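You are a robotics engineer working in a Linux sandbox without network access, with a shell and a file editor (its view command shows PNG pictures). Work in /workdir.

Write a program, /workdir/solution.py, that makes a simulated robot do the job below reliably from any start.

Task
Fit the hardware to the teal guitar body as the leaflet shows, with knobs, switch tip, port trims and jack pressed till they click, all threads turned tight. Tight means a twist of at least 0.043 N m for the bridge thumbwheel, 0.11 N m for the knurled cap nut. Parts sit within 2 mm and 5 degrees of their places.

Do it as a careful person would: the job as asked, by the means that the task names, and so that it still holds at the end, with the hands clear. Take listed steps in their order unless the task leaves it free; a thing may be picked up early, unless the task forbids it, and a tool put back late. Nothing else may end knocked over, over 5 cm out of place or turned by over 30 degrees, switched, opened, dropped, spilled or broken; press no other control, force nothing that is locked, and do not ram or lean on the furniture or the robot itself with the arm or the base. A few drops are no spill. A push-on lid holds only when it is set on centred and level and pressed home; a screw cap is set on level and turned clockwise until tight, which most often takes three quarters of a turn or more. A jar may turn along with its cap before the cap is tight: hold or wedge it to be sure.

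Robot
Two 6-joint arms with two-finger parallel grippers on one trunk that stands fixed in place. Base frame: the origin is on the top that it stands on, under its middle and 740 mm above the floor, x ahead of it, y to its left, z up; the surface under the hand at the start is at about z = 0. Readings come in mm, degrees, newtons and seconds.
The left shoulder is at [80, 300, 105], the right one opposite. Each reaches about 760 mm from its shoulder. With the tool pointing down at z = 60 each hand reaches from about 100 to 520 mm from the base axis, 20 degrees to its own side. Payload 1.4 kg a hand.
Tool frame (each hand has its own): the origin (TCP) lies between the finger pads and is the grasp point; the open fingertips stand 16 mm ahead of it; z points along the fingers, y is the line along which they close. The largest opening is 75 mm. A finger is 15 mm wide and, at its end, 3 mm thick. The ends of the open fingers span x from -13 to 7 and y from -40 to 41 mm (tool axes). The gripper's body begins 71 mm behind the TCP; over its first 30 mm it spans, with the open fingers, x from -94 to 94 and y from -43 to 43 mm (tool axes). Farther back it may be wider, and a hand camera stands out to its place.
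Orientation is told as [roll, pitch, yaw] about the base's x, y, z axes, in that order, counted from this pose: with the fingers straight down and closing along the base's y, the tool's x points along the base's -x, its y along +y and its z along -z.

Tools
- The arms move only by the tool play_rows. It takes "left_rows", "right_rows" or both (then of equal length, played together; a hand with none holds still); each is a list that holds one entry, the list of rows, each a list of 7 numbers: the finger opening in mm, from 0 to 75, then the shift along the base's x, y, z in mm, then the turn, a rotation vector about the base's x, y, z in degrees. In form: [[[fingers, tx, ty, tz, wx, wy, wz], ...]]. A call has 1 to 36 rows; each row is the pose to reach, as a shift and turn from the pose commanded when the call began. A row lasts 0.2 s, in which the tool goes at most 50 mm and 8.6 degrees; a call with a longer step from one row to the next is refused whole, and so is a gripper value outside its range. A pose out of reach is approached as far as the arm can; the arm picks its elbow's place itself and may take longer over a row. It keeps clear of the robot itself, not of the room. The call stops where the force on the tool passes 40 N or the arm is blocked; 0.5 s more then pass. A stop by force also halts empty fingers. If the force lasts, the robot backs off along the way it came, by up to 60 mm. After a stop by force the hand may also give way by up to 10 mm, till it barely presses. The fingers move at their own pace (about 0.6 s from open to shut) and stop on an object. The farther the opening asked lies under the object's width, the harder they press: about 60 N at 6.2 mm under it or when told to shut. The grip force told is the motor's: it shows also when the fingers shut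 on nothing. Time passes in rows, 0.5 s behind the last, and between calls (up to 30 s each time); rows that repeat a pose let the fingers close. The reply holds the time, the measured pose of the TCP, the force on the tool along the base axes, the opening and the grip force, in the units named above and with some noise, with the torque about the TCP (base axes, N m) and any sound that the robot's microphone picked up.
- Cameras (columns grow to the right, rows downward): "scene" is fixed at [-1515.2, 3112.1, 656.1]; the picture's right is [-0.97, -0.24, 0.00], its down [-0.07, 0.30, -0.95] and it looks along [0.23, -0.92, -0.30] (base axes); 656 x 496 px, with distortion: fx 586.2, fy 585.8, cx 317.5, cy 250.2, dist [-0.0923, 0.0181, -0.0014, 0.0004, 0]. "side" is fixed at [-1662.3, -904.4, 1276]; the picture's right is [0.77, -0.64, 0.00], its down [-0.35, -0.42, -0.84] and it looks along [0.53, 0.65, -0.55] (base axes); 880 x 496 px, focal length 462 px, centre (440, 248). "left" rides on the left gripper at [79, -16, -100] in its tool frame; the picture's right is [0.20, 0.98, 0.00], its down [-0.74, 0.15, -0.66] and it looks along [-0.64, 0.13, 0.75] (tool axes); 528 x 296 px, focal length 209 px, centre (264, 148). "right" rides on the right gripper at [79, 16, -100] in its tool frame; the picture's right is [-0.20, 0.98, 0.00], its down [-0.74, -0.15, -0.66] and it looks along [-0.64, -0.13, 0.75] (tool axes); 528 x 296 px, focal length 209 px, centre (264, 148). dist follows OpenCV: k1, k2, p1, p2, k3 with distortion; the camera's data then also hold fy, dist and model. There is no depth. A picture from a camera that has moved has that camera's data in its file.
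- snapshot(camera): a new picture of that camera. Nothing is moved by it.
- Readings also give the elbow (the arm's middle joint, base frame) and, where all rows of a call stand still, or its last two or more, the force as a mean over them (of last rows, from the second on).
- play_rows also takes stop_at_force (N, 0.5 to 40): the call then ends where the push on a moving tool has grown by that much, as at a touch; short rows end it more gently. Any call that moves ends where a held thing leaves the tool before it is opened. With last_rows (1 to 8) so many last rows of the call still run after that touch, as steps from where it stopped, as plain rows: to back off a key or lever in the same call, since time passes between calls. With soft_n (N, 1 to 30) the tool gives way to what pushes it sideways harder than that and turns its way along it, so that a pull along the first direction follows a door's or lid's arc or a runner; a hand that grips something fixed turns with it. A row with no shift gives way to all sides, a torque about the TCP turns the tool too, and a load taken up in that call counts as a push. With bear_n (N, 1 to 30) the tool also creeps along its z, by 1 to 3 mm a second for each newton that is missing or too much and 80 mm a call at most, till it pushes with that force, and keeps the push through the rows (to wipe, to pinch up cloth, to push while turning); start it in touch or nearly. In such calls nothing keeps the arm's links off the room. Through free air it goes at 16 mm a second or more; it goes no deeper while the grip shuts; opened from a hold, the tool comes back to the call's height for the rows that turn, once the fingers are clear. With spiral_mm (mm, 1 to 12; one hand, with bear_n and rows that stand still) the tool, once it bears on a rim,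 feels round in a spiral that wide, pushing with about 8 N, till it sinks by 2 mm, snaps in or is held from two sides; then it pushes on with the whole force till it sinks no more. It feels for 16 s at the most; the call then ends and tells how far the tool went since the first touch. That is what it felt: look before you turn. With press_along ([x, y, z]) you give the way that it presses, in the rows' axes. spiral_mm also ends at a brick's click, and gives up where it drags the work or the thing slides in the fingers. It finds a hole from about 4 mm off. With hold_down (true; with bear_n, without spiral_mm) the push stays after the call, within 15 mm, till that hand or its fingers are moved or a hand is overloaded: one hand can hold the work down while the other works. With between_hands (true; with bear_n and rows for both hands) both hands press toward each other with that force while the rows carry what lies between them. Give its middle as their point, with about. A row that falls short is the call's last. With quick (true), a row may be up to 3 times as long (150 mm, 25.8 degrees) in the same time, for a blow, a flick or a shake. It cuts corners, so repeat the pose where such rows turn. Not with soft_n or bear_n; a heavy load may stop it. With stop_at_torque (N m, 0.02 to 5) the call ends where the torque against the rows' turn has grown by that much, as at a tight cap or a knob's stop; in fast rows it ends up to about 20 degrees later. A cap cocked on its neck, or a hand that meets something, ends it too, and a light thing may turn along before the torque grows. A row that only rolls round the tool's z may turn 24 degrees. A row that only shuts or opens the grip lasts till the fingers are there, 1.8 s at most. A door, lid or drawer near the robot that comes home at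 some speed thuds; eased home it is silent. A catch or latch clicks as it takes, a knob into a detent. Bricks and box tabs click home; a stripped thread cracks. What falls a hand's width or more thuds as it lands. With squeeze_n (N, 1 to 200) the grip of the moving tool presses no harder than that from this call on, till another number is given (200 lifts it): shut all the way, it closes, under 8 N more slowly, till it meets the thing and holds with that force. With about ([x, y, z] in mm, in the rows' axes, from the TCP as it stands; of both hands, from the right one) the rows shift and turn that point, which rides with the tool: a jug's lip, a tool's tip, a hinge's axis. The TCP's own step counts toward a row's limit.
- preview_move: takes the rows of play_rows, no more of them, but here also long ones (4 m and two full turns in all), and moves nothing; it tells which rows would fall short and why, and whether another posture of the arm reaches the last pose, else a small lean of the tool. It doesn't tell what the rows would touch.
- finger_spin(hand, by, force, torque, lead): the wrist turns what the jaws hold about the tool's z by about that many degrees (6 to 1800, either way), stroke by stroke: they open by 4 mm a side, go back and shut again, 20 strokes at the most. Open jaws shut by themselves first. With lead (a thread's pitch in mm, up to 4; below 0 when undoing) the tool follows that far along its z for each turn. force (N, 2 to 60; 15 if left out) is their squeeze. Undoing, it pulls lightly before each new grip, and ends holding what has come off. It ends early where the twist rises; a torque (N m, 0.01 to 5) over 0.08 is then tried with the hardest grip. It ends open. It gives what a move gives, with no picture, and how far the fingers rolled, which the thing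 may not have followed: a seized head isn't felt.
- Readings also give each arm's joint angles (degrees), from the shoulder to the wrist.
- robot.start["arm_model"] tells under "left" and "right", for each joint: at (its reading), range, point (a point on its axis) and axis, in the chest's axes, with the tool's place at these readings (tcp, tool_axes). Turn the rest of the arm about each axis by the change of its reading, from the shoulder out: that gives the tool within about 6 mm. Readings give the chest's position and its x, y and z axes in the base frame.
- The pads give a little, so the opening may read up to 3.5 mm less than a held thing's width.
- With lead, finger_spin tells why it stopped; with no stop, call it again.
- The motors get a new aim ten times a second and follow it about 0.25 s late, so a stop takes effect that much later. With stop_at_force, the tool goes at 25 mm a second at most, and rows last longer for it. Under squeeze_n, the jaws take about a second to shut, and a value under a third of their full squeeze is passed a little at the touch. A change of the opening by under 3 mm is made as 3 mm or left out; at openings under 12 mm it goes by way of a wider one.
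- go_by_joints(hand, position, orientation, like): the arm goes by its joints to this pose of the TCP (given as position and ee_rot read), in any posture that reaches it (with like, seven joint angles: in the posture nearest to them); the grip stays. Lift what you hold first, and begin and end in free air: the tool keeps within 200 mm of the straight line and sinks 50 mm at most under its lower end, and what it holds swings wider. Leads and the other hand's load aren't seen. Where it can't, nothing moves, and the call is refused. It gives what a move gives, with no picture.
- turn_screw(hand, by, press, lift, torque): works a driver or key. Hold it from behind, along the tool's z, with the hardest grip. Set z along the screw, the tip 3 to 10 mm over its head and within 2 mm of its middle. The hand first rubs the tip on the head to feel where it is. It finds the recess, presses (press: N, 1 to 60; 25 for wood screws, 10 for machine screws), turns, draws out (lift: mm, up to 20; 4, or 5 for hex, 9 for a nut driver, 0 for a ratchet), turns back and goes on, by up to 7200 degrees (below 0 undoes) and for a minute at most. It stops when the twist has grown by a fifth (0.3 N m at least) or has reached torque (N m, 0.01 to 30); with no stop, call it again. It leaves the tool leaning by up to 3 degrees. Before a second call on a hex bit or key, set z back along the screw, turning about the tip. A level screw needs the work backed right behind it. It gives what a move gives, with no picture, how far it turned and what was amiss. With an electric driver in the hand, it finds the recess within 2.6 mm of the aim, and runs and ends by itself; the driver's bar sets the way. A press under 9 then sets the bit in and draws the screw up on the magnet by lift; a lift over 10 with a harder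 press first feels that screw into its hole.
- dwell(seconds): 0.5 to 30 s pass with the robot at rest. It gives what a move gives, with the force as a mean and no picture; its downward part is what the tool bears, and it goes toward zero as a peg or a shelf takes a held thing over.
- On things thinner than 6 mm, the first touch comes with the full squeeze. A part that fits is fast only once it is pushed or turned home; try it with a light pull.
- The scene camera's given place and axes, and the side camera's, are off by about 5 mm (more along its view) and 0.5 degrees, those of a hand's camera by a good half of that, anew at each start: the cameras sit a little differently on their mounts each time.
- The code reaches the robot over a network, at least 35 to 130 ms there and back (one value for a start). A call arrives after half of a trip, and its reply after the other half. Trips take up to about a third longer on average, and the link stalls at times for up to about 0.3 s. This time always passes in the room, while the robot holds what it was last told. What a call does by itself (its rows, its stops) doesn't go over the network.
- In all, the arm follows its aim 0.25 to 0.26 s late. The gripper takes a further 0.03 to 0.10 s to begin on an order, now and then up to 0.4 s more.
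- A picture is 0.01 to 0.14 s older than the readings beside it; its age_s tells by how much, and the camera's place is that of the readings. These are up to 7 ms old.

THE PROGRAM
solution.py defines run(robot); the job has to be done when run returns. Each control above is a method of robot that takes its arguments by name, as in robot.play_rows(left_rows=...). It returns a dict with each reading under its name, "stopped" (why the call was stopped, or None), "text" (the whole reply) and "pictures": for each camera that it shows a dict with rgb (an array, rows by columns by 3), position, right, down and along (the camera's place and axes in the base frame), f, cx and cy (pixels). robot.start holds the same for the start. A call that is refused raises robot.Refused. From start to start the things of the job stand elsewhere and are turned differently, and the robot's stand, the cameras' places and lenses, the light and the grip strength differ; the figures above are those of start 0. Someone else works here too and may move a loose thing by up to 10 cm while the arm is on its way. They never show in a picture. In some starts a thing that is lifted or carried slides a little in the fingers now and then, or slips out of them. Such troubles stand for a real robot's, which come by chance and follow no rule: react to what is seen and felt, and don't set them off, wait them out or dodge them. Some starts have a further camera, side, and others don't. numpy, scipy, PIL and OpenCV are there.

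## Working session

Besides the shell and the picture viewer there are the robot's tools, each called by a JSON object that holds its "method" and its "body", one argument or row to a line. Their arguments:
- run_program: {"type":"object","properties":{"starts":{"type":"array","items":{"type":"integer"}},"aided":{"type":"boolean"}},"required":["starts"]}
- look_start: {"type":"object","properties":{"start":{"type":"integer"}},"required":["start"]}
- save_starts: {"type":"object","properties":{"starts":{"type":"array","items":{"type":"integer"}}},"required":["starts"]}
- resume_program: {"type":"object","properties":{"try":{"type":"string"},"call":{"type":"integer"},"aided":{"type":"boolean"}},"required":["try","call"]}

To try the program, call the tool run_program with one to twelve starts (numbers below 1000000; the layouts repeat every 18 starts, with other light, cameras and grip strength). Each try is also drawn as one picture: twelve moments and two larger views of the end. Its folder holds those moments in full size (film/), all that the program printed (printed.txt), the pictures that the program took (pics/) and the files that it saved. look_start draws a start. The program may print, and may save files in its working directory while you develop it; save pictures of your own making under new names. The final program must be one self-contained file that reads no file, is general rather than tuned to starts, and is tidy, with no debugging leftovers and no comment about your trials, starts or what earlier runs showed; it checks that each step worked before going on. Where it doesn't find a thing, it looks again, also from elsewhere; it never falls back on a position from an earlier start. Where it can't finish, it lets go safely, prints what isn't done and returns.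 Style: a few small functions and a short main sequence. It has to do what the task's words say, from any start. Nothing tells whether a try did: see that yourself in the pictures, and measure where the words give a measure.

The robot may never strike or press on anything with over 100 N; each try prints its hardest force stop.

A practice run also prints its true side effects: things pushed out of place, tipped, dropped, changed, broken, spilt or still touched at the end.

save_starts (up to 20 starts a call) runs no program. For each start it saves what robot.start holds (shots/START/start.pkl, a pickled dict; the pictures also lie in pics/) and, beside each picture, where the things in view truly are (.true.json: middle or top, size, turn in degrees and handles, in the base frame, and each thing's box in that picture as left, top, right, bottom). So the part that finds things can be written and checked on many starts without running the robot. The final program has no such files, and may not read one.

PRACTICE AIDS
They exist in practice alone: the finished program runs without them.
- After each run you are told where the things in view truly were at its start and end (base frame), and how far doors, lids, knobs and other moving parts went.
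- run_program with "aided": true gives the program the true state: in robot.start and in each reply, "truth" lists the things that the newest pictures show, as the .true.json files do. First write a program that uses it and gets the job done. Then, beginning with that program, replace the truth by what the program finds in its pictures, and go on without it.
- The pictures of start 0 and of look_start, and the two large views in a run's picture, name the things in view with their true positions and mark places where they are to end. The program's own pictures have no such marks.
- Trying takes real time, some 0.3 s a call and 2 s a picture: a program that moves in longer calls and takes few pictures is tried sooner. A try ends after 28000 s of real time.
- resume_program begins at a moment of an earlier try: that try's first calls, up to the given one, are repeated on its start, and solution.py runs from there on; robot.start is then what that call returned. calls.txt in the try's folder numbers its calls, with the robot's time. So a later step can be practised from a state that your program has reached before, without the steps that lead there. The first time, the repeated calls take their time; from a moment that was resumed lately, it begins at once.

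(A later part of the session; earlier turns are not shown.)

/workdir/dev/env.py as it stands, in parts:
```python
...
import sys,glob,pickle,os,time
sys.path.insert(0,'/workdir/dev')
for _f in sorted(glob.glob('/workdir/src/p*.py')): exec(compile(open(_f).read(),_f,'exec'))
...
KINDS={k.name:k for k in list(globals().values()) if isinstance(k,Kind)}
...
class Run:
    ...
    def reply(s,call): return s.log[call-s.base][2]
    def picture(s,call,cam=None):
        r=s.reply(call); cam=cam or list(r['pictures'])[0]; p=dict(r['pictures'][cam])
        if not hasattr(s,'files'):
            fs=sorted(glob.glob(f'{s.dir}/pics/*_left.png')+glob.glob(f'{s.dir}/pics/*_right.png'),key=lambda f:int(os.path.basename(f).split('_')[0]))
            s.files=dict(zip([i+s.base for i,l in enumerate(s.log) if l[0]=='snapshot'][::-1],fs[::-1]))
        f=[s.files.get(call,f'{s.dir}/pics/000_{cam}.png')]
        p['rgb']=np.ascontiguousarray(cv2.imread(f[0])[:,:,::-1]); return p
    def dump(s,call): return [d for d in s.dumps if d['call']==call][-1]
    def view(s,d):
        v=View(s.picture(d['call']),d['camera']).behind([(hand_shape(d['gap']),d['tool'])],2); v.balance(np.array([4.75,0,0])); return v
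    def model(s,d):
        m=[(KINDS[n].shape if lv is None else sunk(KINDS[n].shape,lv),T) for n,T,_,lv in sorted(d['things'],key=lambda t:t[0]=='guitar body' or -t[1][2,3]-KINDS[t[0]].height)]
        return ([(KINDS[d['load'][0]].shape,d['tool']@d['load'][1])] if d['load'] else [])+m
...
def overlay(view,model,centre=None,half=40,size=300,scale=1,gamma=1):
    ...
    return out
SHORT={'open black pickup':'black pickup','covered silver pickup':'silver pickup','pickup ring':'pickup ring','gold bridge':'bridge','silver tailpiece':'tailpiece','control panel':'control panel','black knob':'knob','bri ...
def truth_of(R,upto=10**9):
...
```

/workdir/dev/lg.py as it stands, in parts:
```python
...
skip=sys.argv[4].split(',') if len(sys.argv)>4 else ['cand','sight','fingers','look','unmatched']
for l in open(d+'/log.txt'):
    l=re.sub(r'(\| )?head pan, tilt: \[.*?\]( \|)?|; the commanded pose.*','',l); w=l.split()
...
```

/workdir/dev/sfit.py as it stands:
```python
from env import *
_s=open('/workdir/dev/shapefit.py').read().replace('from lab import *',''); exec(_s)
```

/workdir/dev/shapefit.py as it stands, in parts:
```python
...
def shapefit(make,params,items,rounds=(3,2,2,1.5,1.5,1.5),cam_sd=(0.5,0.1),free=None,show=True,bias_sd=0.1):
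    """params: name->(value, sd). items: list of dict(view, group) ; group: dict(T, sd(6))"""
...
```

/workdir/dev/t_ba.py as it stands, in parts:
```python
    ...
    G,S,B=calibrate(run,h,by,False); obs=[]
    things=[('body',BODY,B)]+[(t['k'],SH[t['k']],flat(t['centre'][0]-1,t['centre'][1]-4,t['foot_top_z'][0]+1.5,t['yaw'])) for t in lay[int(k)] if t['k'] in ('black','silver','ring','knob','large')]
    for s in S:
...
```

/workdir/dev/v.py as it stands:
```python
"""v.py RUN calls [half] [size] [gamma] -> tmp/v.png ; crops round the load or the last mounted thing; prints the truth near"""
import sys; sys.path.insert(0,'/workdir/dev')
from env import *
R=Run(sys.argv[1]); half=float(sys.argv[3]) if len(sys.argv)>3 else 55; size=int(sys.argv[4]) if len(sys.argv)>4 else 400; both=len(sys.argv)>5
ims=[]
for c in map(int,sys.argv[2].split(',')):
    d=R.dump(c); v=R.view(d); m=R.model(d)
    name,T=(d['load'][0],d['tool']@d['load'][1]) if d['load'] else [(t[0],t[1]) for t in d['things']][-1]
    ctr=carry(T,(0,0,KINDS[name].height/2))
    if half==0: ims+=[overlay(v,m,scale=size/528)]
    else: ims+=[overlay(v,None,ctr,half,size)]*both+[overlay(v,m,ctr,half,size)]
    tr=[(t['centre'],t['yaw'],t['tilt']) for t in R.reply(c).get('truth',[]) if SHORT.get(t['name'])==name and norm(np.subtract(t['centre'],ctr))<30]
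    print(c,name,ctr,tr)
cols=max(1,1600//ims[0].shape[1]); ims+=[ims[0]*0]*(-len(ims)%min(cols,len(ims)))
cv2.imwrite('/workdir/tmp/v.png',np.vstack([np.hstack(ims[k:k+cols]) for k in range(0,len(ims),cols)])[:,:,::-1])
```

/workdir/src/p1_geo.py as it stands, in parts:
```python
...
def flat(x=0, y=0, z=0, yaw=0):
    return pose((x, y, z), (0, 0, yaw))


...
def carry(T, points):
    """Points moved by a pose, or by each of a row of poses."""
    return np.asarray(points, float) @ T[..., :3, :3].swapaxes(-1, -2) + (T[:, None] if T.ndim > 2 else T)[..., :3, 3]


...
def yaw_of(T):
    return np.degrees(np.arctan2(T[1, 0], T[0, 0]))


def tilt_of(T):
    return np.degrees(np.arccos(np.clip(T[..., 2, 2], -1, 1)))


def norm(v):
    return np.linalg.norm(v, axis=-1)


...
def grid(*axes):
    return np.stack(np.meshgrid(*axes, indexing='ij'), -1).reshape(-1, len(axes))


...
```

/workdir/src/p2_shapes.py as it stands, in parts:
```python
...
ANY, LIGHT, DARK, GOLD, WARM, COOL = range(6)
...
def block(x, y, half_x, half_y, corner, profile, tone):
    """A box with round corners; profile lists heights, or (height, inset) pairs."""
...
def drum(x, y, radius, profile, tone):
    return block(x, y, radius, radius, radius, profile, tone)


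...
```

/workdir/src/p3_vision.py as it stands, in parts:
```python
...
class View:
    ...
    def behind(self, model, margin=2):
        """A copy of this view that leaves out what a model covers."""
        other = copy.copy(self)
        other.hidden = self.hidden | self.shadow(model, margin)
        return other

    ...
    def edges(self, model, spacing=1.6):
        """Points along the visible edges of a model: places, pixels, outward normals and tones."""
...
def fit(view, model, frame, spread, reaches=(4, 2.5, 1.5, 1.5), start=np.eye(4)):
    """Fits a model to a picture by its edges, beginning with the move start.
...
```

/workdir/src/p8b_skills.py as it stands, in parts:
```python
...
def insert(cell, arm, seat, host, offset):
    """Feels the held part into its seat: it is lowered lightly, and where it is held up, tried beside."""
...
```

View /workdir/tmp/v.png

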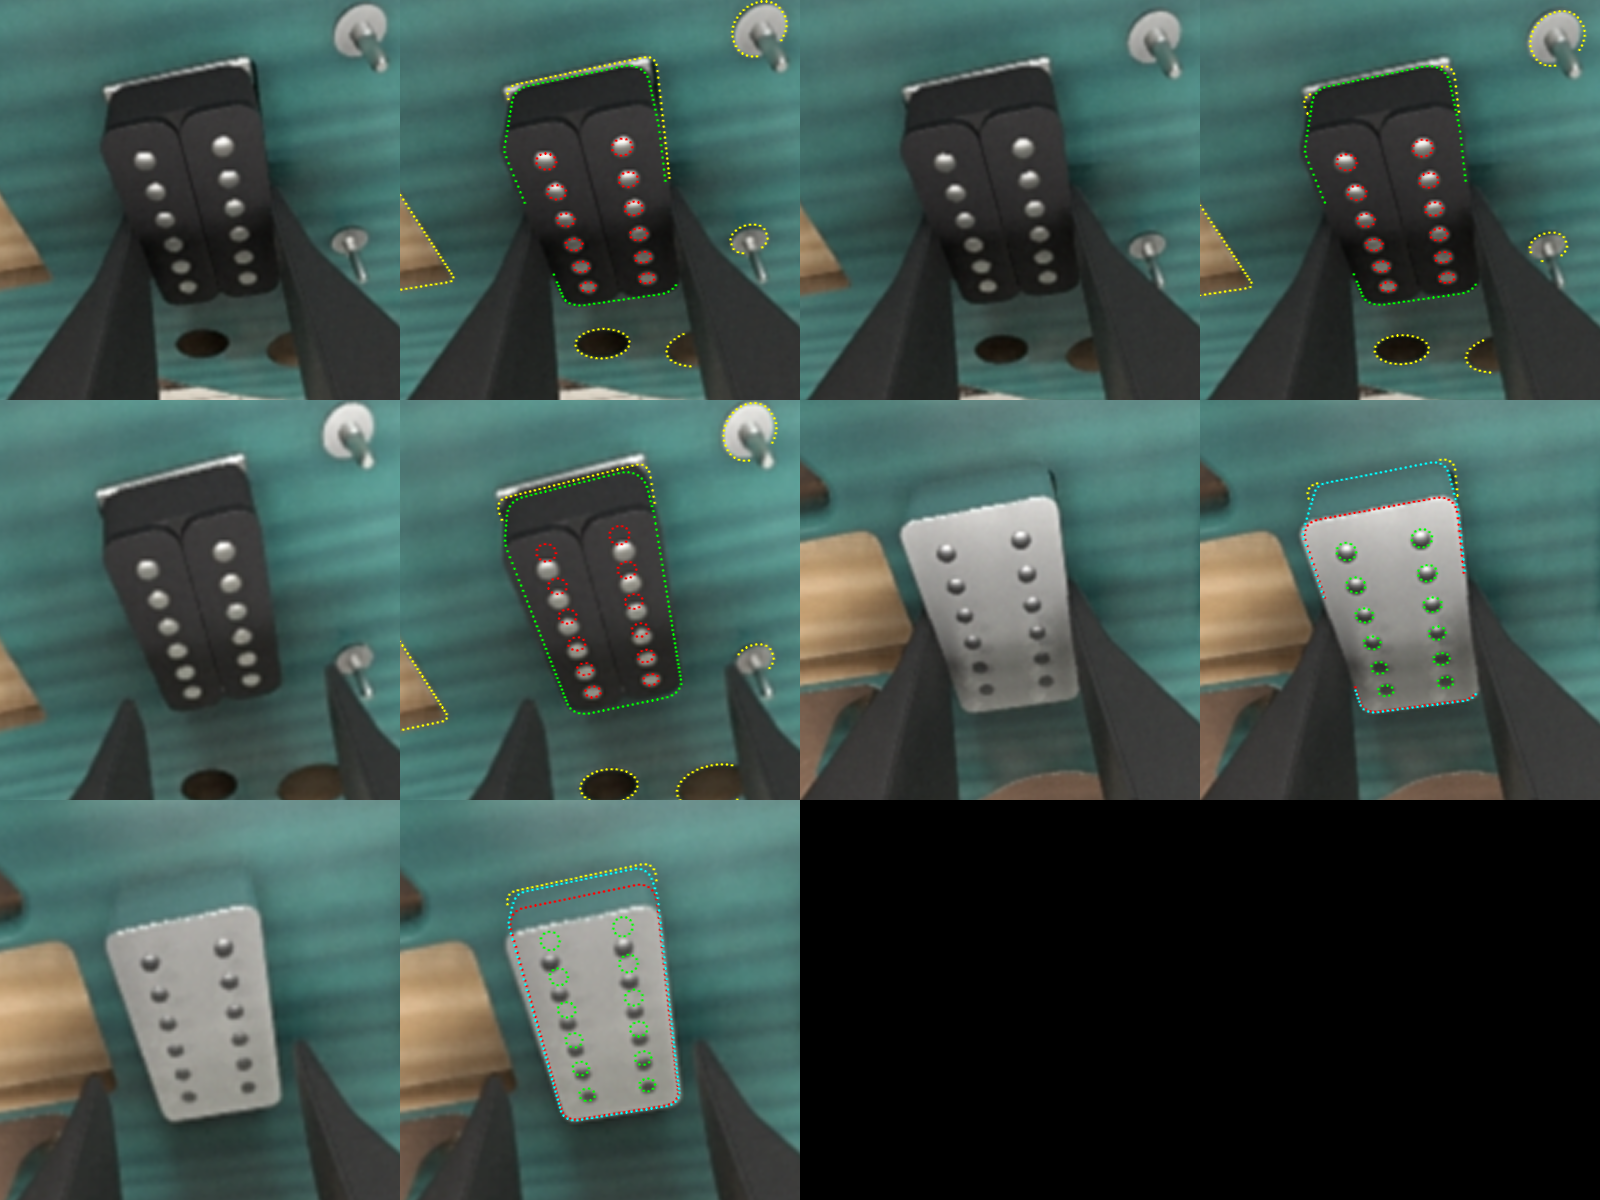

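```bash
cd /workdir && cat > dev/t10.py <<'E'
import sys; sys.path.insert(0,'/workdir/dev')
from env import *
for run in sys.argv[1:]:
    R=Run(run); print(run)
    lines=open(R.dir+'/log.txt').read().split('\n'); last=None; body=None
    tb={}
    for i,(n,k,r) in enumerate(R.log):
        for t in r.get('truth') or []:
            if t['name']=='teal guitar body': body=t
        tb[i]=body
    for l in lines:
        w=l.split()
        if len(w)>1 and w[1]=='seen':
            c=int(w[0]); d=R.dump(c); name=d['load'][0]; K=KINDS[name]
            if name==last: continue
            last=name
            B=[t[1] for t in d['things'] if t[0]=='guitar body'][0]; P=d['tool']@d['load'][1]
            tr=[t for t in R.reply(c)['truth'] if SHORT.get(t['name'])==name]
            b=tb[c]; TB=flat(*b['centre'][:2],38,b['yaw']+90)@flat(-6,10.7)
            if not tr: continue
            h={'black pickup':23,'silver pickup':23}.get(name,K.height)
            mine=carry(inv(B)@P,(0,0,h/2)); t=min(tr,key=lambda t:norm(carry(inv(TB),t['centre'])-mine)); e=mine-carry(inv(TB),t['centre'])
            ray=mine-carry(inv(B),d['camera'][:3,3]); ray/=norm(ray)
            v=R.view(d); fr=d['tool']@flat(z=10); m=fit(v,[(K.shape,P)],fr,(4,0.6,4,0.5,1,0.7),(4,3,2,1.5,1.5)); dl=(carry(inv(B)@m.move@P,(0,0,h/2))-mine)@ray
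            print('  %4d %-16s'%(c,name),d['arm'][0],'err',e.round(1),'along %.1f cross %.1f'%(e@ray,norm(e-ray*(e@ray))),'fit says %.1f'%-dl,'tilt',t['tilt'])
E
python3 dev/t10.py 015_start2 015_start3 015_start4 015_start9
```

```text
015_start2
   130 black pickup     r err [ 2.4 -0.6 -0.8] along 2.3 cross 1.3 fit says -0.1 tilt 1
   171 silver pickup    r err [ 3.7  0.4 -2.6] along 4.2 cross 1.7 fit says 2.5 tilt 1
   272 cap nut          r err [ 1.2  0.  -0.7] along 1.4 cross 0.2 fit says -1.4 tilt 0
   546 control panel    l err [-0.2  0.8 -0.9] along 0.1 cross 1.2 fit says -0.0 tilt 7
   577 switch tip       r err [-1.9 -0.9 -5.8] along 5.5 cross 2.8 fit says -0.9 tilt 1
   610 knob             l err [ 0.3  0.4 -5.1] along 4.8 cross 2.0 fit says -0.0 tilt 7
015_start3Traceback (most recent call last):
  File "/workdir/dev/t10.py", line 19, in <module>
    b=tb[c]; TB=flat(*b['centre'][:2],38,b['yaw']+90)@flat(-6,10.7)
                      ~^^^^^^^^^^
TypeError: 'NoneType' object is not subscriptable
```

```bash
cd /workdir && sed -i "s/last=None; body=None/last=None; body=dict(centre=[358,BY[int(run.split('start')[1])%18]],yaw=-90)/; s/^for run in/BY=[-99,-99,1,-299,201,201,301,301,-299,101,-299,-299,-299,-299,101,201,-299,101]\nfor run in/" dev/t10.py && python3 dev/t10.py 015_start3 015_start4 015_start9
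```

```text
015_start3
   106 black pickup     r err [-0.1  0.   0.1] along -0.1 cross 0.0 fit says 1.2 tilt 0
   133 silver pickup    r err [-0.6  0.8  0.4] along -0.7 cross 0.7 fit says 0.2 tilt 6
   181 pickup ring      r err [ 1.8  2.1 -0.5] along 1.7 cross 2.3 fit says 0.1 tilt 1
   212 tailpiece        r err [0.4 1.5 0.1] along 0.0 cross 1.6 fit says 3.0 tilt 1
   240 cap nut          r err [ 0.5  0.5 -3. ] along 2.8 cross 1.2 fit says 1.4 tilt 1
   557 thumbwheel       r err [ 3.3  0.3 -2.4] along 3.6 cross 2.0 fit says -0.5 tilt 2
   894 control panel    r err [ 2.6  4.9 -2.8] along 4.5 cross 4.2 fit says 0.5 tilt 0
   920 switch tip       r err [-0.5  5.8 -0.1] along 1.6 cross 5.6 fit says -0.0 tilt 1
015_start4
   108 black pickup     l err [0.1 0.2 0. ] along 0.0 cross 0.2 fit says 0.8 tilt 1
   136 silver pickup    l err [-0.1 -1.1  3.8] along -3.6 cross 1.6 fit says 0.7 tilt 1
   248 pickup ring      l err [ 0.6 -1.5 -0.7] along 0.7 cross 1.6 fit says 0.0 tilt 1
   318 tailpiece        l err [-1.2 -0.4  1. ] along -1.6 cross 0.4 fit says 0.2 tilt 5
   344 cap nut          l err [-0.6  0.1 -1.1] along -0.0 cross 1.3 fit says 1.0 tilt 0
   592 thumbwheel       l err [-0.8 -0.9 -0.4] along -0.7 cross 1.0 fit says -2.7 tilt 0
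   761 bridge           l err [ 0.2  0.8 -0.6] along 0.7 cross 0.7 fit says 0.5 tilt 1
   793 control panel    l err [ 1.   0.5 -2. ] along 0.7 cross 2.2 fit says -0.1 tilt 6
   840 knob             l err [ 2.1 -0.1 -3.4] along 3.9 cross 0.7 fit says -2.9 tilt 1
  1136 large port trim  l err [-0.1 -2.  -0.6] along 2.0 cross 0.4 fit says 0.7 tilt 1
  1201 small port trim  l err [ 0.6 -1.1  2.7] along -2.9 cross 0.7 fit says -1.3 tilt 1
015_start9
   100 black pickup     l err [ 0.6 -0.4  0.2] along 0.2 cross 0.7 fit says 0.5 tilt 0
   132 silver pickup    r err [-1.  -0.1  0.2] along -0.8 cross 0.7 fit says 1.7 tilt 1
   162 pickup ring      r err [ 0.1 -1.   0.4] along 0.0 cross 1.1 fit says 0.2 tilt 1
   227 tailpiece        l err [ 0.  -1.3 -3.3] along 2.5 cross 2.5 fit says -0.5 tilt 0
   257 cap nut          r err [-0.6 -0.3  0.7] along -0.7 cross 0.6 fit says -1.6 tilt 0
   477 thumbwheel       r err [ 0.5  0.6 -2.2] along 1.7 cross 1.6 fit says -1.9 tilt 0
   704 bridge           l err [-1.7 -0.4  0.4] along -1.3 cross 1.2 fit says 0.3 tilt 2
   738 control panel    l err [-1.4 -0.5 -0.4] along -0.4 cross 1.4 fit says 0.1 tilt 0
   769 switch tip       r err [-0.7 -0.1 -5.4] along 5.0 cross 2.0 fit says -0.4 tilt 10
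   813 knob             l err [-0.3 -0.3 -1.2] along 0.9 cross 0.9 fit says -0.2 tilt 7
  1007 jack             l err [-0.6 -0.4  3. ] along -3.0 cross 0.6 fit says -0.4 tilt 0
```

```bash
cd /workdir && cat > dev/t11.py <<'E'
import sys; sys.path.insert(0,'/workdir/dev')
from env import *
for run in sys.argv[1:]:
    R=Run(run); print(run); last=None; out=''
    tries={int(l.split()[0]) for l in open(R.dir+'/log.txt') if ' seen ' in l}
    for d in R.dumps:
        if not d['load']: last=None; continue
        name=d['load'][0]; P=d['tool']@d['load'][1]; ctr=carry(P,(0,0,KINDS[name].height/2))
        tr=[t for t in R.reply(d['call']).get('truth',[]) if SHORT.get(t['name'])==name and norm(np.subtract(t['centre'],ctr))<30]
        if name!=last: print(out); out='  %4d %-16s lean %2.0f '%(d['call'],name,180-tilt_of(d['tool']))
        last=name
        if tr and len(out)<130: out+=' %d%s'%(tr[0]['tilt'],'*(%.0f)'%tilt_of(P) if d['call'] in tries else '')
    print(out)
E
python3 dev/t11.py 015_start9 015_start4 | grep .
```

```text
015_start9
    89 black pickup     lean  7  0 0 0 0 0*(0)
   116 silver pickup    lean  7  0 0 1 1 1 1*(0)
   145 pickup ring      lean 23  4 4 1 1 1 1*(0)
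   176 pickup ring      lean  7  0 0 0 0 0 0
   207 tailpiece        lean  0  1 1 0 1 1 0*(1)
   243 cap nut          lean 39  0 0 1 0 0 0*(0)
   426 cap nut          lean 36  3 3 1 1 1 1*(0)
   459 thumbwheel       lean 31  3 3 0 1 1 0*(0)
   646 thumbwheel       lean 24  3 3 0 0 0*(0)
   687 bridge           lean  0  1 1 1 1 1 2*(0)
   718 control panel    lean  0  0 0 0 0 0 0*(0)
   753 switch tip       lean  0  0 0 4 7 8 10*(2)
   801 knob             lean  1  1 1 0 6 7 7*(0) 7 7 6 7*(0) 7 7 6 6*(1)
   859 knob             lean  0  0 0 7 8 8 8*(0)
   895 knob             lean  0  0 0 6 6 6 6*(0)
   932 knob             lean  0  0 0 7 7 7 8*(1)
   975 jack             lean  0  81
   996 jack             lean 41  1 1 0 0*(1)
  1050 large port trim  lean 10 
  1105 small port trim  lean  0 
  1149 small port trim  lean 34 
015_start4
    91 black pickup     lean  0  0 0 0 0 0 1*(0)
   123 silver pickup    lean 10  1 1 0 1 1 1*(0) 2 1 1 1*(0) 1 1 2 2*(1) 2 1 1*(0) 2 3 2 2*(0) 2 2 1 1*(1)
   210 pickup ring      lean  0  0
   230 pickup ring      lean  0  1 1 1 1 1 1*(0)
   264 pickup ring      lean 28  1 1 0 0 1 0*(1)
   300 tailpiece        lean  0  1 1 0 1 1 5*(6)
   334 cap nut          lean 27  1 1 1 0 0*(0)
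   467 cap nut          lean 28  1 1 2 2 0*(1)
   579 thumbwheel       lean 21  1 1 0 0 0*(1)
   659 thumbwheel       lean 21  0 0 0 1 1 0*(0)
   745 bridge           lean  0  0 0 1 1 1*(1)
   777 control panel    lean 28  1 1 1 1 1 6*(6)
   809 switch tip       lean 30  2 2 2
   827 knob             lean  0  1 1 1 1 1 1*(0) 1 1 1 1*(0) 1 5 5 4*(0) 5 5 5 5*(0) 5 5 5*(0) 5 5 5 5*(0)
   926 knob             lean  0  0 0 1 1 1 1
   952 knob             lean  0  1 1 4 4 4 4*(0) 4 4 4*(0) 4 4 4 4*(0) 4 4 4 3*(1)
  1030 knob             lean  0  1 1 1 2
  1122 large port trim  lean 34  0 0 1 1 1 1*(0) 1 1 1 1*(1)
  1186 small port trim  lean  0  1 1 1 1*(0)
  1235 small port trim  lean  0  1*(0)
```

```bash
cd /workdir && python3 dev/v.py 015_start9 231,708,742,958,1037,1095 0 800 && cp tmp/v.png tmp/v1.png; python3 - <<'E'
import sys; sys.path.insert(0,'/workdir/dev')
from env import *
R=Run('015_start9')
for c in (958,1037,1095):
    for t in R.reply(c)['truth']:
        if t['name'] in SHORT and ('knob' in t['name'] or 'panel' in t['name'] or 'jack' in t['name'] or 'body' in t['name']): print(c,t['name'],t['centre'],t['yaw'],t['tilt'],t['foot_top_z'])
E
```

```text
231 tailpiece [351.43 208.39  47.25] [([352.0, 212.0, 47.0], 90.0, 0)]
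708 bridge [350.64 154.5   52.2 ] [([353.0, 156.0, 53.0], -90.0, 2)]
742 control panel [254.72 158.41  37.52] [([257.0, 160.0, 39.0], -90.0, 0)]
958 knob [253.87 128.19  51.06] [([257.0, 131.0, 51.0], 92.0, 0)]
1037 jack [210.19 172.9   31.55] [([226.0, 179.0, 32.0], -114.0, 0)]
1095 large port trim [468.14 127.21  33.48] []
958 control panel [257.0, 160.0, 39.0] -90.0 0 [21.0, 58.0]
958 black knob [257.0, 131.0, 51.0] 92.0 0 [42.0, 60.0]
958 black knob [257.0, 162.0, 51.0] -107.0 0 [42.0, 60.0]
958 jack socket [452.0, -267.0, 10.0] -37.0 80 [-7.0, 27.0]
1037 control panel [267.0, 162.0, 39.0] -92.0 0 [21.0, 58.0]
1037 black knob [266.0, 133.0, 51.0] 90.0 0 [42.0, 60.0]
1037 black knob [269.0, 226.0, 51.0] -121.0 0 [42.0, 60.0]
1037 black knob [268.0, 195.0, 51.0] 98.0 0 [42.0, 60.0]
1037 black knob [267.0, 164.0, 51.0] -109.0 0 [42.0, 60.0]
1037 jack socket [226.0, 179.0, 32.0] -114.0 0 [17.0, 47.0]
1095 control panel [267.0, 162.0, 39.0] -92.0 0 [21.0, 58.0]
1095 black knob [266.0, 133.0, 51.0] 90.0 0 [42.0, 60.0]
1095 black knob [269.0, 226.0, 51.0] -121.0 0 [42.0, 60.0]
1095 black knob [268.0, 195.0, 51.0] 98.0 0 [42.0, 60.0]
1095 black knob [267.0, 164.0, 51.0] -109.0 0 [42.0, 60.0]
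```

View /workdir/tmp/v1.png

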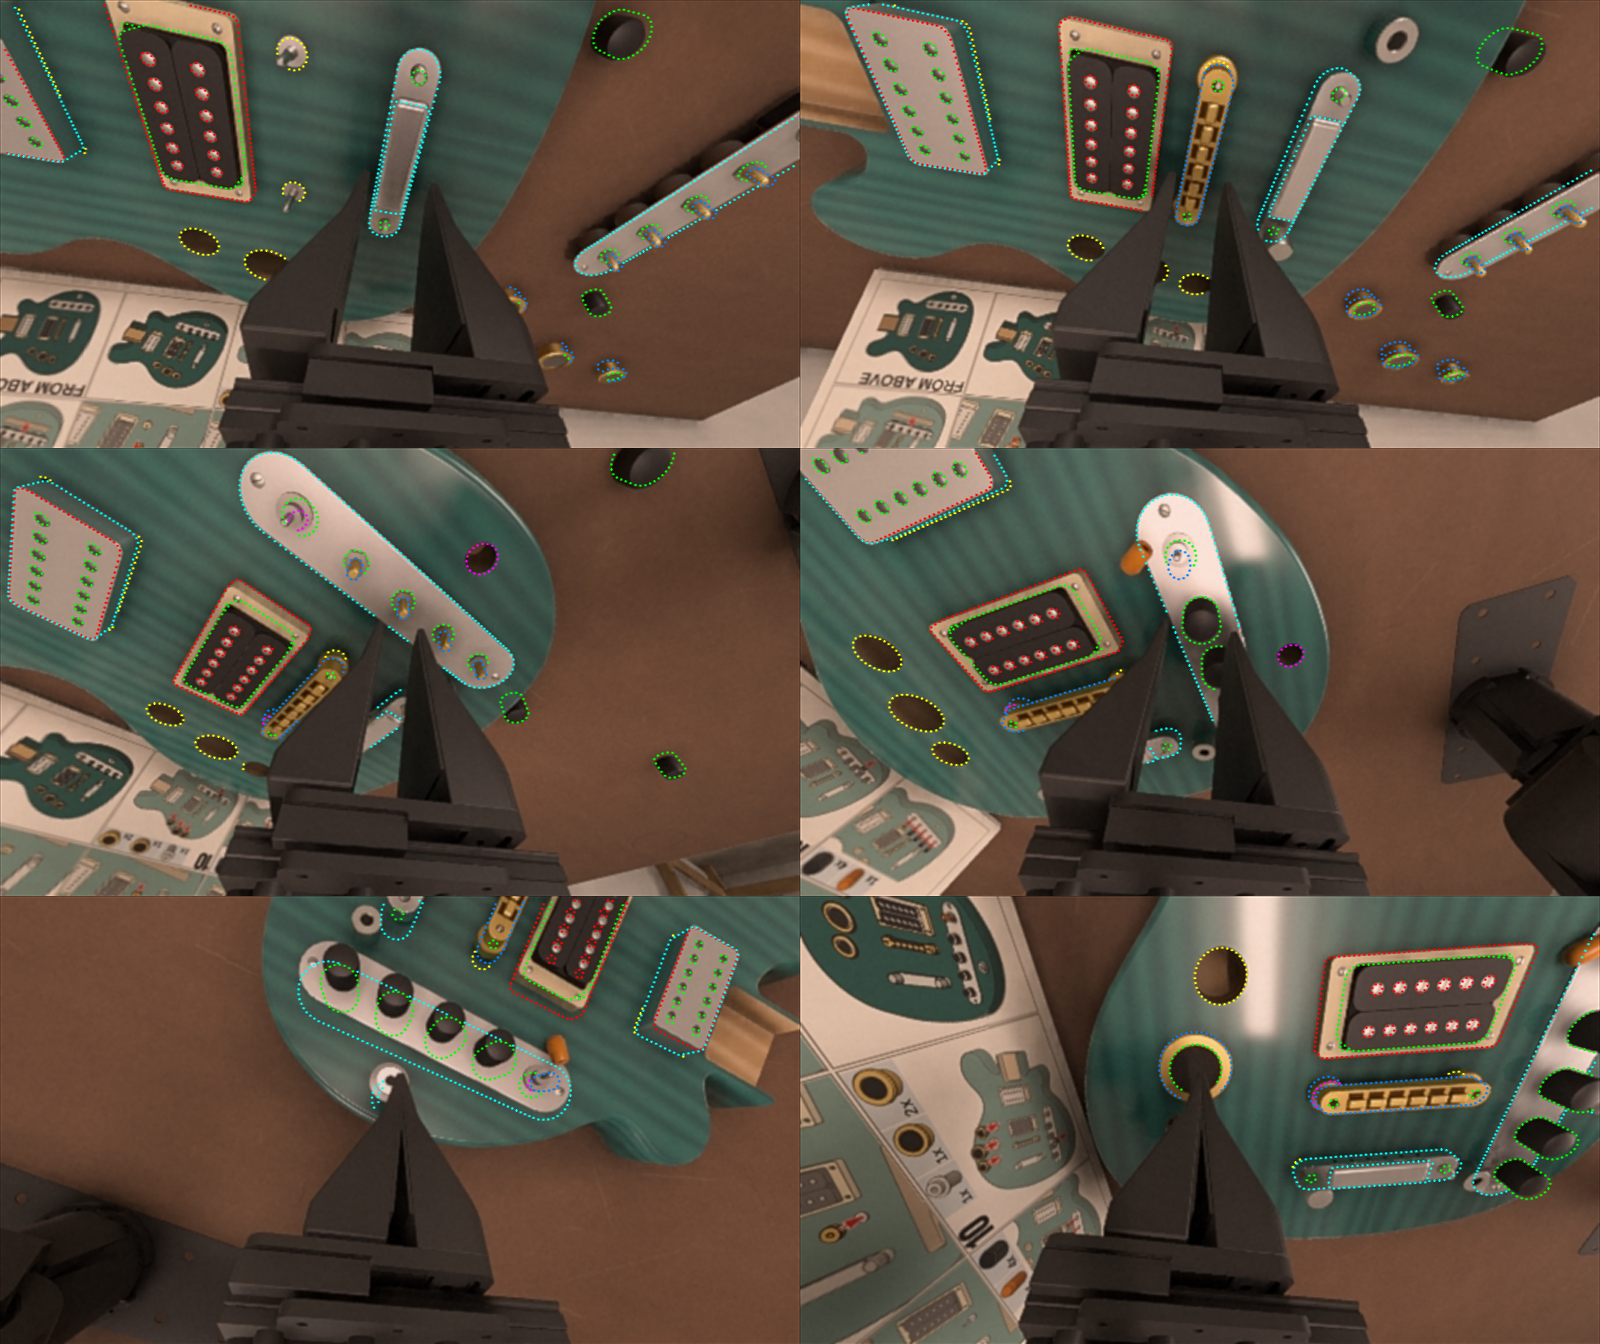

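```bash
cd /workdir && cat > dev/z.py <<'E'
"""z.py size item... ; item = RUN:call:kind(load|name prefix):half[:dx,dy,dz][:o]"""
import sys; sys.path.insert(0,'/workdir/dev')
from env import *
size=int(sys.argv[1]); ims=[]; Rs={}
for it in sys.argv[2:]:
    w=it.split(':'); R=Rs.setdefault(w[0],None) or Run(w[0]); Rs[w[0]]=R
    d=min(R.dumps,key=lambda d:abs(d['call']-int(w[1]))); v=R.view(d); v.rgb=R.picture(d['call'])['rgb'].astype(np.float32)
    name,T=(d['load'][0],d['tool']@d['load'][1]) if w[2]=='load' else min([(t[0],t[1]) for t in d['things'] if t[0].startswith(w[2])],key=lambda t:norm(t[1][:3,3]-d['tool'][:3,3]))
    off=np.array(eval(w[4]),float) if len(w)>4 and w[4] else (0,0,KINDS[name].height/2)
    ims.append(overlay(v,R.model(d) if len(w)>5 else None,carry(T,off),float(w[3]),size,gamma=0.8))
cols=1600//size; ims+=[ims[0]*0]*(-len(ims)%min(cols,len(ims)))
cv2.imwrite('/workdir/tmp/v.png',np.vstack([np.hstack(ims[k:k+cols]) for k in range(0,len(ims),cols)])[:,:,::-1])
E
python3 dev/z.py 400 015_start9:207:load:55 015_start4:300:load:55 015_start4:334:tailpiece:60 015_start9:687:load:50 015_start9:718:load:60:0,-40,25 015_start4:777:load:60:0,40,25 015_start9:742:control:22:0,-61,28 015_start4:797:control:30:0,47,28 015_start9:753:load:22 015_start9:801:load:22 015_start4:334:load:22 015_start4:579:load:22 015_start9:996:load:28 015_start9:1050:load:28 015_start4:568:cap:22 015_start9:104:guitar:22:-42,100,8
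```

```text
(no output)
```

View /workdir/tmp/v.png

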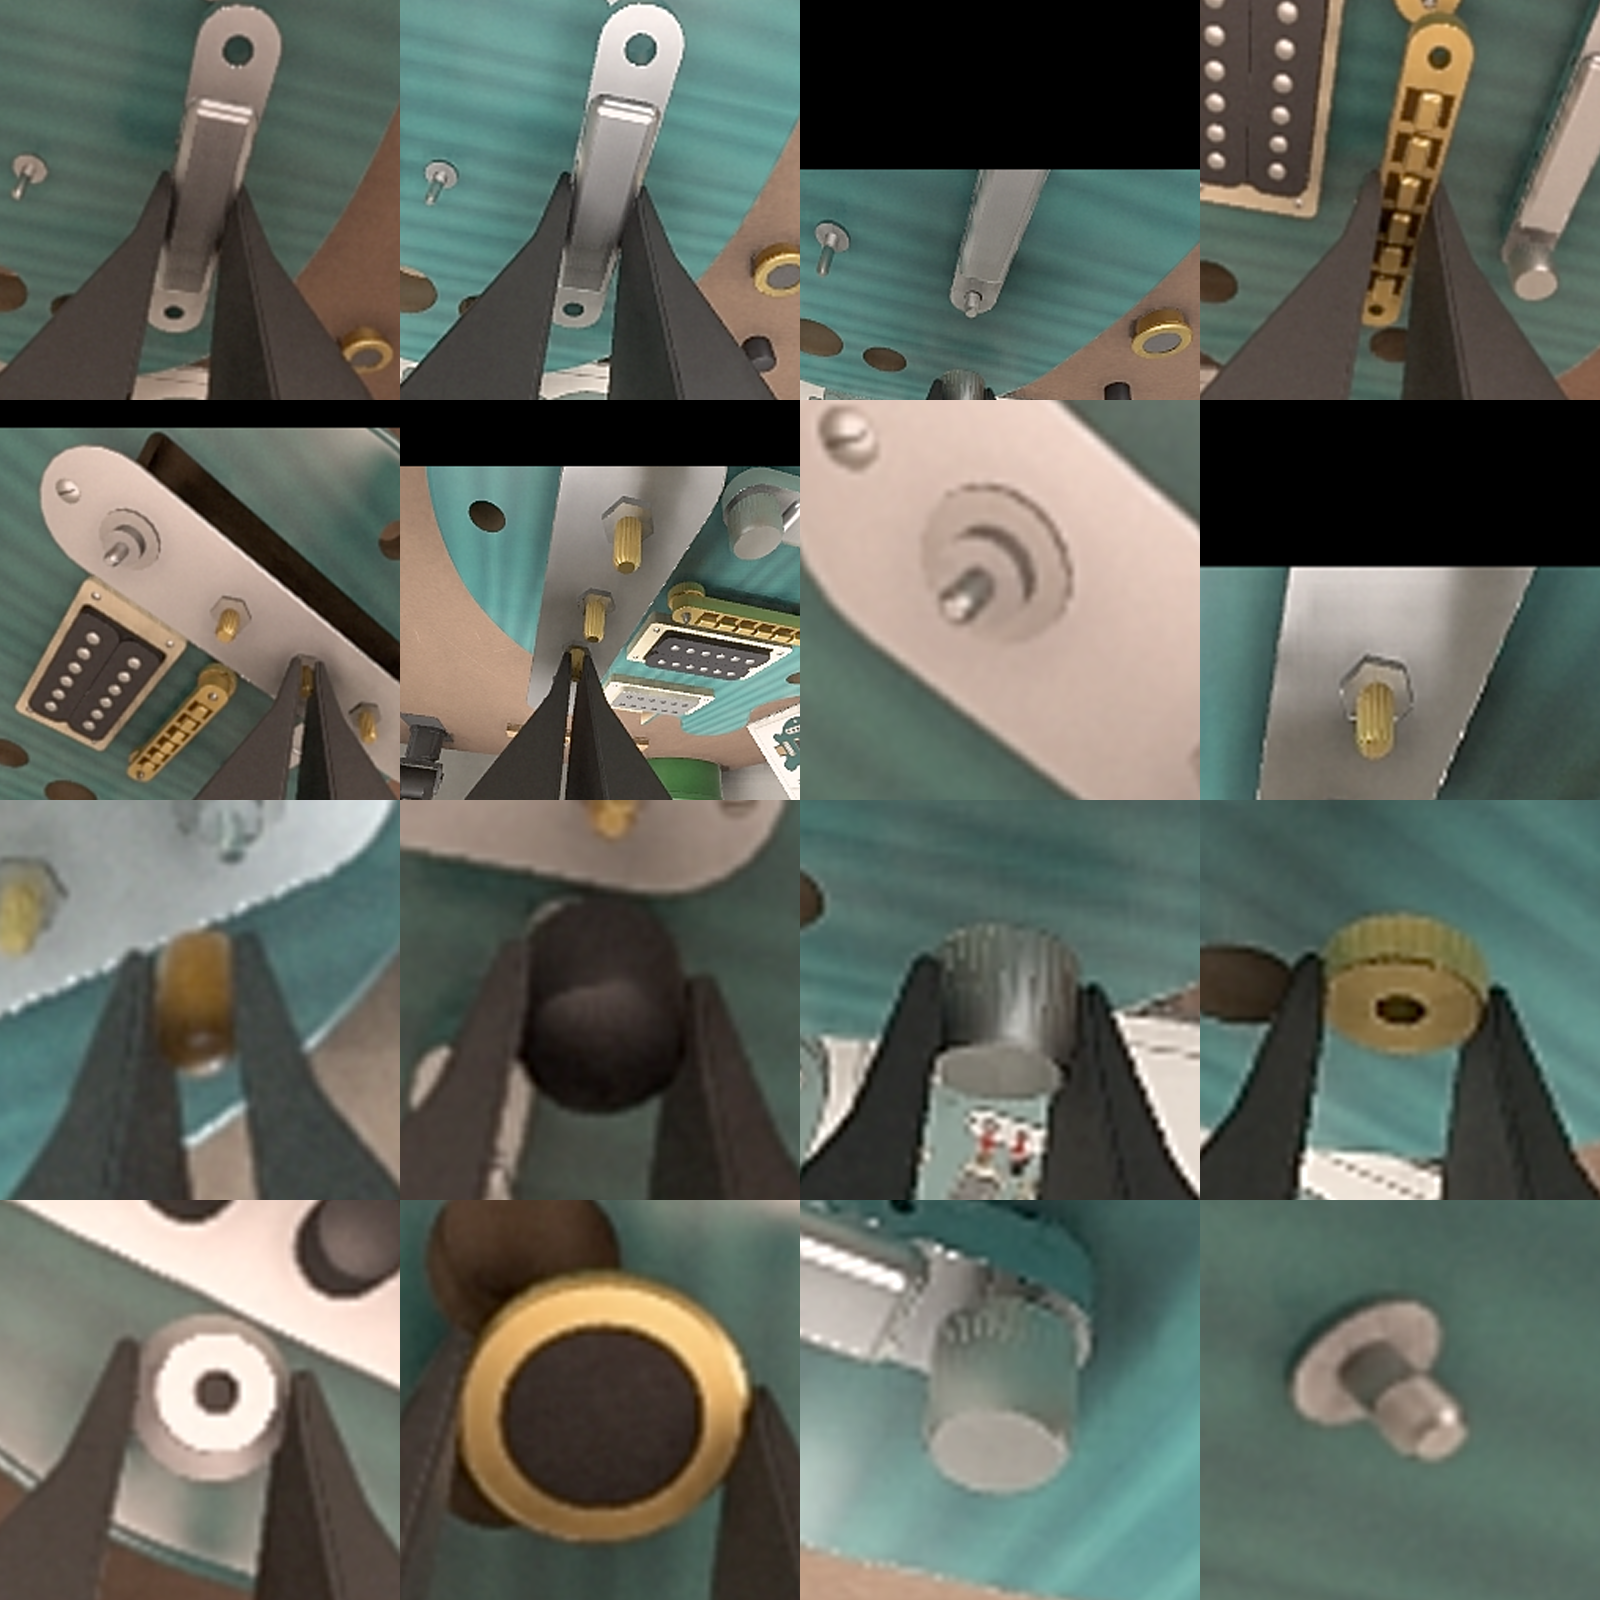

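```bash
cd /workdir && cat dev/sfit.py; cat > dev/t12.py <<'E'
import sys; sys.path.insert(0,'/workdir/dev')
from env import *
exec(open('/workdir/dev/shapefit.py').read().replace('from lab import *',''))
RUNS=[Run(r) for r in ('015_start2','015_start3','015_start4','015_start9','013_start3')]
def table_items(name,dist=260,most=7):
    items=[]
    for R in RUNS:
        groups=[]
        for d in R.dumps[::-1]:
            if d['call']<25 or d['call']>(200 if R.dir.endswith('013_start3') else 9999): continue
            for n,T,rest,_ in d['things']:
                if n==name and rest and norm(T[:3,3]-d['camera'][:3,3])<dist:
                    g=[g for g in groups if norm(g['P'][:3,3]-T[:3,3])<6]
                    if not g: g=[dict(P=T,T=T,sd=np.array([2,2,0.01,0.01,0.01,2]),n=0)]; groups+=g
                    g=g[0]
                    if g['n']>=most: continue
                    v=R.view(d)
                    if d['load']: v=v.behind(R.model(d)[:1],4)
                    if len(v.edges([(KINDS[name].shape,T)])[0])<20: continue
                    m=fit(v,[(KINDS[name].shape,T)],T,(3,3,.01,.01,.01,1))
                    if m.support<0.3: continue
                    v.camera=g['T']@inv(m.move@T)@v.camera if abs(yaw_of(inv(g['T'])@T))<5 else v.camera
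                    g['n']+=1; items.append(dict(view=v,group=g))
    return items
def show(items,shape,half,n=8,size=200,z=5):
    its=items[::max(1,len(items)//n)][:n]
    return np.hstack([overlay(it['view'],[(shape,it['group']['T'])],carry(it['group']['T'],(0,0,z)),half,size,gamma=0.8) for it in its]+[np.zeros((size,size,3),np.uint8)]*(n-len(its)))
def go(name,make,params,half,**k):
    items=table_items(name,**k); print(name,len(items)); p,shape=shapefit(make,params,items,cam_sd=(0.6,0.1)); return show(items,shape,half,5,320,KINDS[name].height/2)
E
cat > dev/t13.py <<'E'
exec(open('/workdir/dev/t12.py').read())
ims=[]
def P2(p,tone): return [drum(x,y,p.pr,[p.ph],tone) for x,y in grid([-p.px,p.px],np.arange(-2.5,3)*p.pp)]
ims.append(go('black pickup',lambda p:[block(0,0,p.a,p.b,p.c,[p.z0,p.h],DARK),*P2(p,LIGHT)],dict(a=(18.8,1),b=(34.8,1),c=(6,2),z0=(1.5,1),h=(22,1),pr=(2.5,1),ph=(22.3,1),px=(9.5,1),pp=(10.1,.5)),50))
ims.append(go('silver pickup',lambda p:[block(0,0,p.a,p.b,p.c,[p.h],LIGHT),*P2(p,ANY)],dict(a=(18.8,1),b=(34.8,1),c=(4,2),h=(22,1),pr=(2.5,1),ph=(22.3,1),px=(9.5,1),pp=(10.1,.5)),50))
ims.append(go('pickup ring',lambda p:[block(0,0,p.a,p.b,p.c,[0,p.h],LIGHT),block(0,0,p.d,p.e,p.f,[p.h],DARK)],dict(a=(23,1),b=(45.5,1),c=(3,2),h=(8,1),d=(19.6,1),e=(35.6,1),f=(2,1)),55))
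ims.append(go('tailpiece',lambda p:[block(0,0,p.a,p.b,p.a,[p.h],COOL),block(0,0,p.c,p.d,1.5,[p.h,p.h2],None),*[drum(0,y,p.r,[p.h],DARK) for y in (p.y,-p.y)]],dict(a=(9,1),b=(51,1),h=(8,1),c=(7.8,.01),d=(30.5,.01),h2=(11,.01),r=(3.3,1),y=(42,1)),60))
ims.append(go('bridge',lambda p:[block(0,0,p.a,p.b,p.a,[0,p.h],GOLD),block(0,0,3,29,1,[8,12],None),*[drum(0,y,p.r,[p.h],DARK) for y in (p.y,-p.y)]],dict(a=(6.5,1),b=(43.5,1),h=(8,1),r=(2.4,1),y=(37,1)),52))
cv2.imwrite('/workdir/tmp/v.png',np.vstack(ims)[:,:,::-1])
E
time python3 dev/t13.py
```

```text
from env import *
_s=open('/workdir/dev/shapefit.py').read().replace('from lab import *',''); exec(_s)
black pickup 12
a=19.05 b=34.72 c=6.16 z0=2.67(±0.5) h=21.86(±0.4) pr=2.42 ph=22.14(±0.4) px=9.55 pp=10.06 bias 0.25
 support/mad per piece: 0:0.84/0.15 1:0.85/0.14 2:0.89/0.15 3:0.94/0.15 4:0.95/0.17 5:0.90/0.22 6:0.83/0.24 7:0.85/0.15 8:0.85/0.17 9:0.93/0.16 10:0.96/0.16 11:0.94/0.16 12:0.93/0.20
silver pickup 21
a=19.33 b=35.12 c=4.27 h=21.88(±0.3) pr=2.37 ph=22.13(±0.3) px=9.50 pp=10.03 bias 0.10
 support/mad per piece: 0:0.98/0.08 1:0.83/0.12 2:0.81/0.14 3:0.79/0.13 4:0.79/0.15 5:0.79/0.13 6:0.79/0.13 7:0.83/0.13 8:0.83/0.13 9:0.84/0.13 10:0.82/0.10 11:0.81/0.13 12:0.79/0.15
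pickup ring 48
a=23.11 b=45.58 c=3.33 h=7.80 d=19.56 e=35.32 f=2.88 bias 0.02
 support/mad per piece: 0:0.84/0.10 1:0.97/0.09
tailpiece 11
a=9.29 b=51.82(±0.2) h=7.78(±0.6) c=7.80 d=30.50 h2=11.00 r=3.26 y=42.40(±0.2) bias -0.02
 support/mad per piece: 0:0.89/0.16 2:0.96/0.17 3:0.94/0.17
bridge 22
a=6.47 b=43.95 h=7.74 r=2.14 y=37.29 bias 0.09
 support/mad per piece: 0:0.80/0.14 2:0.98/0.27 3:0.64/0.23
real	0m6.373s
user	0m6.962s
sys	0m0.276s
```

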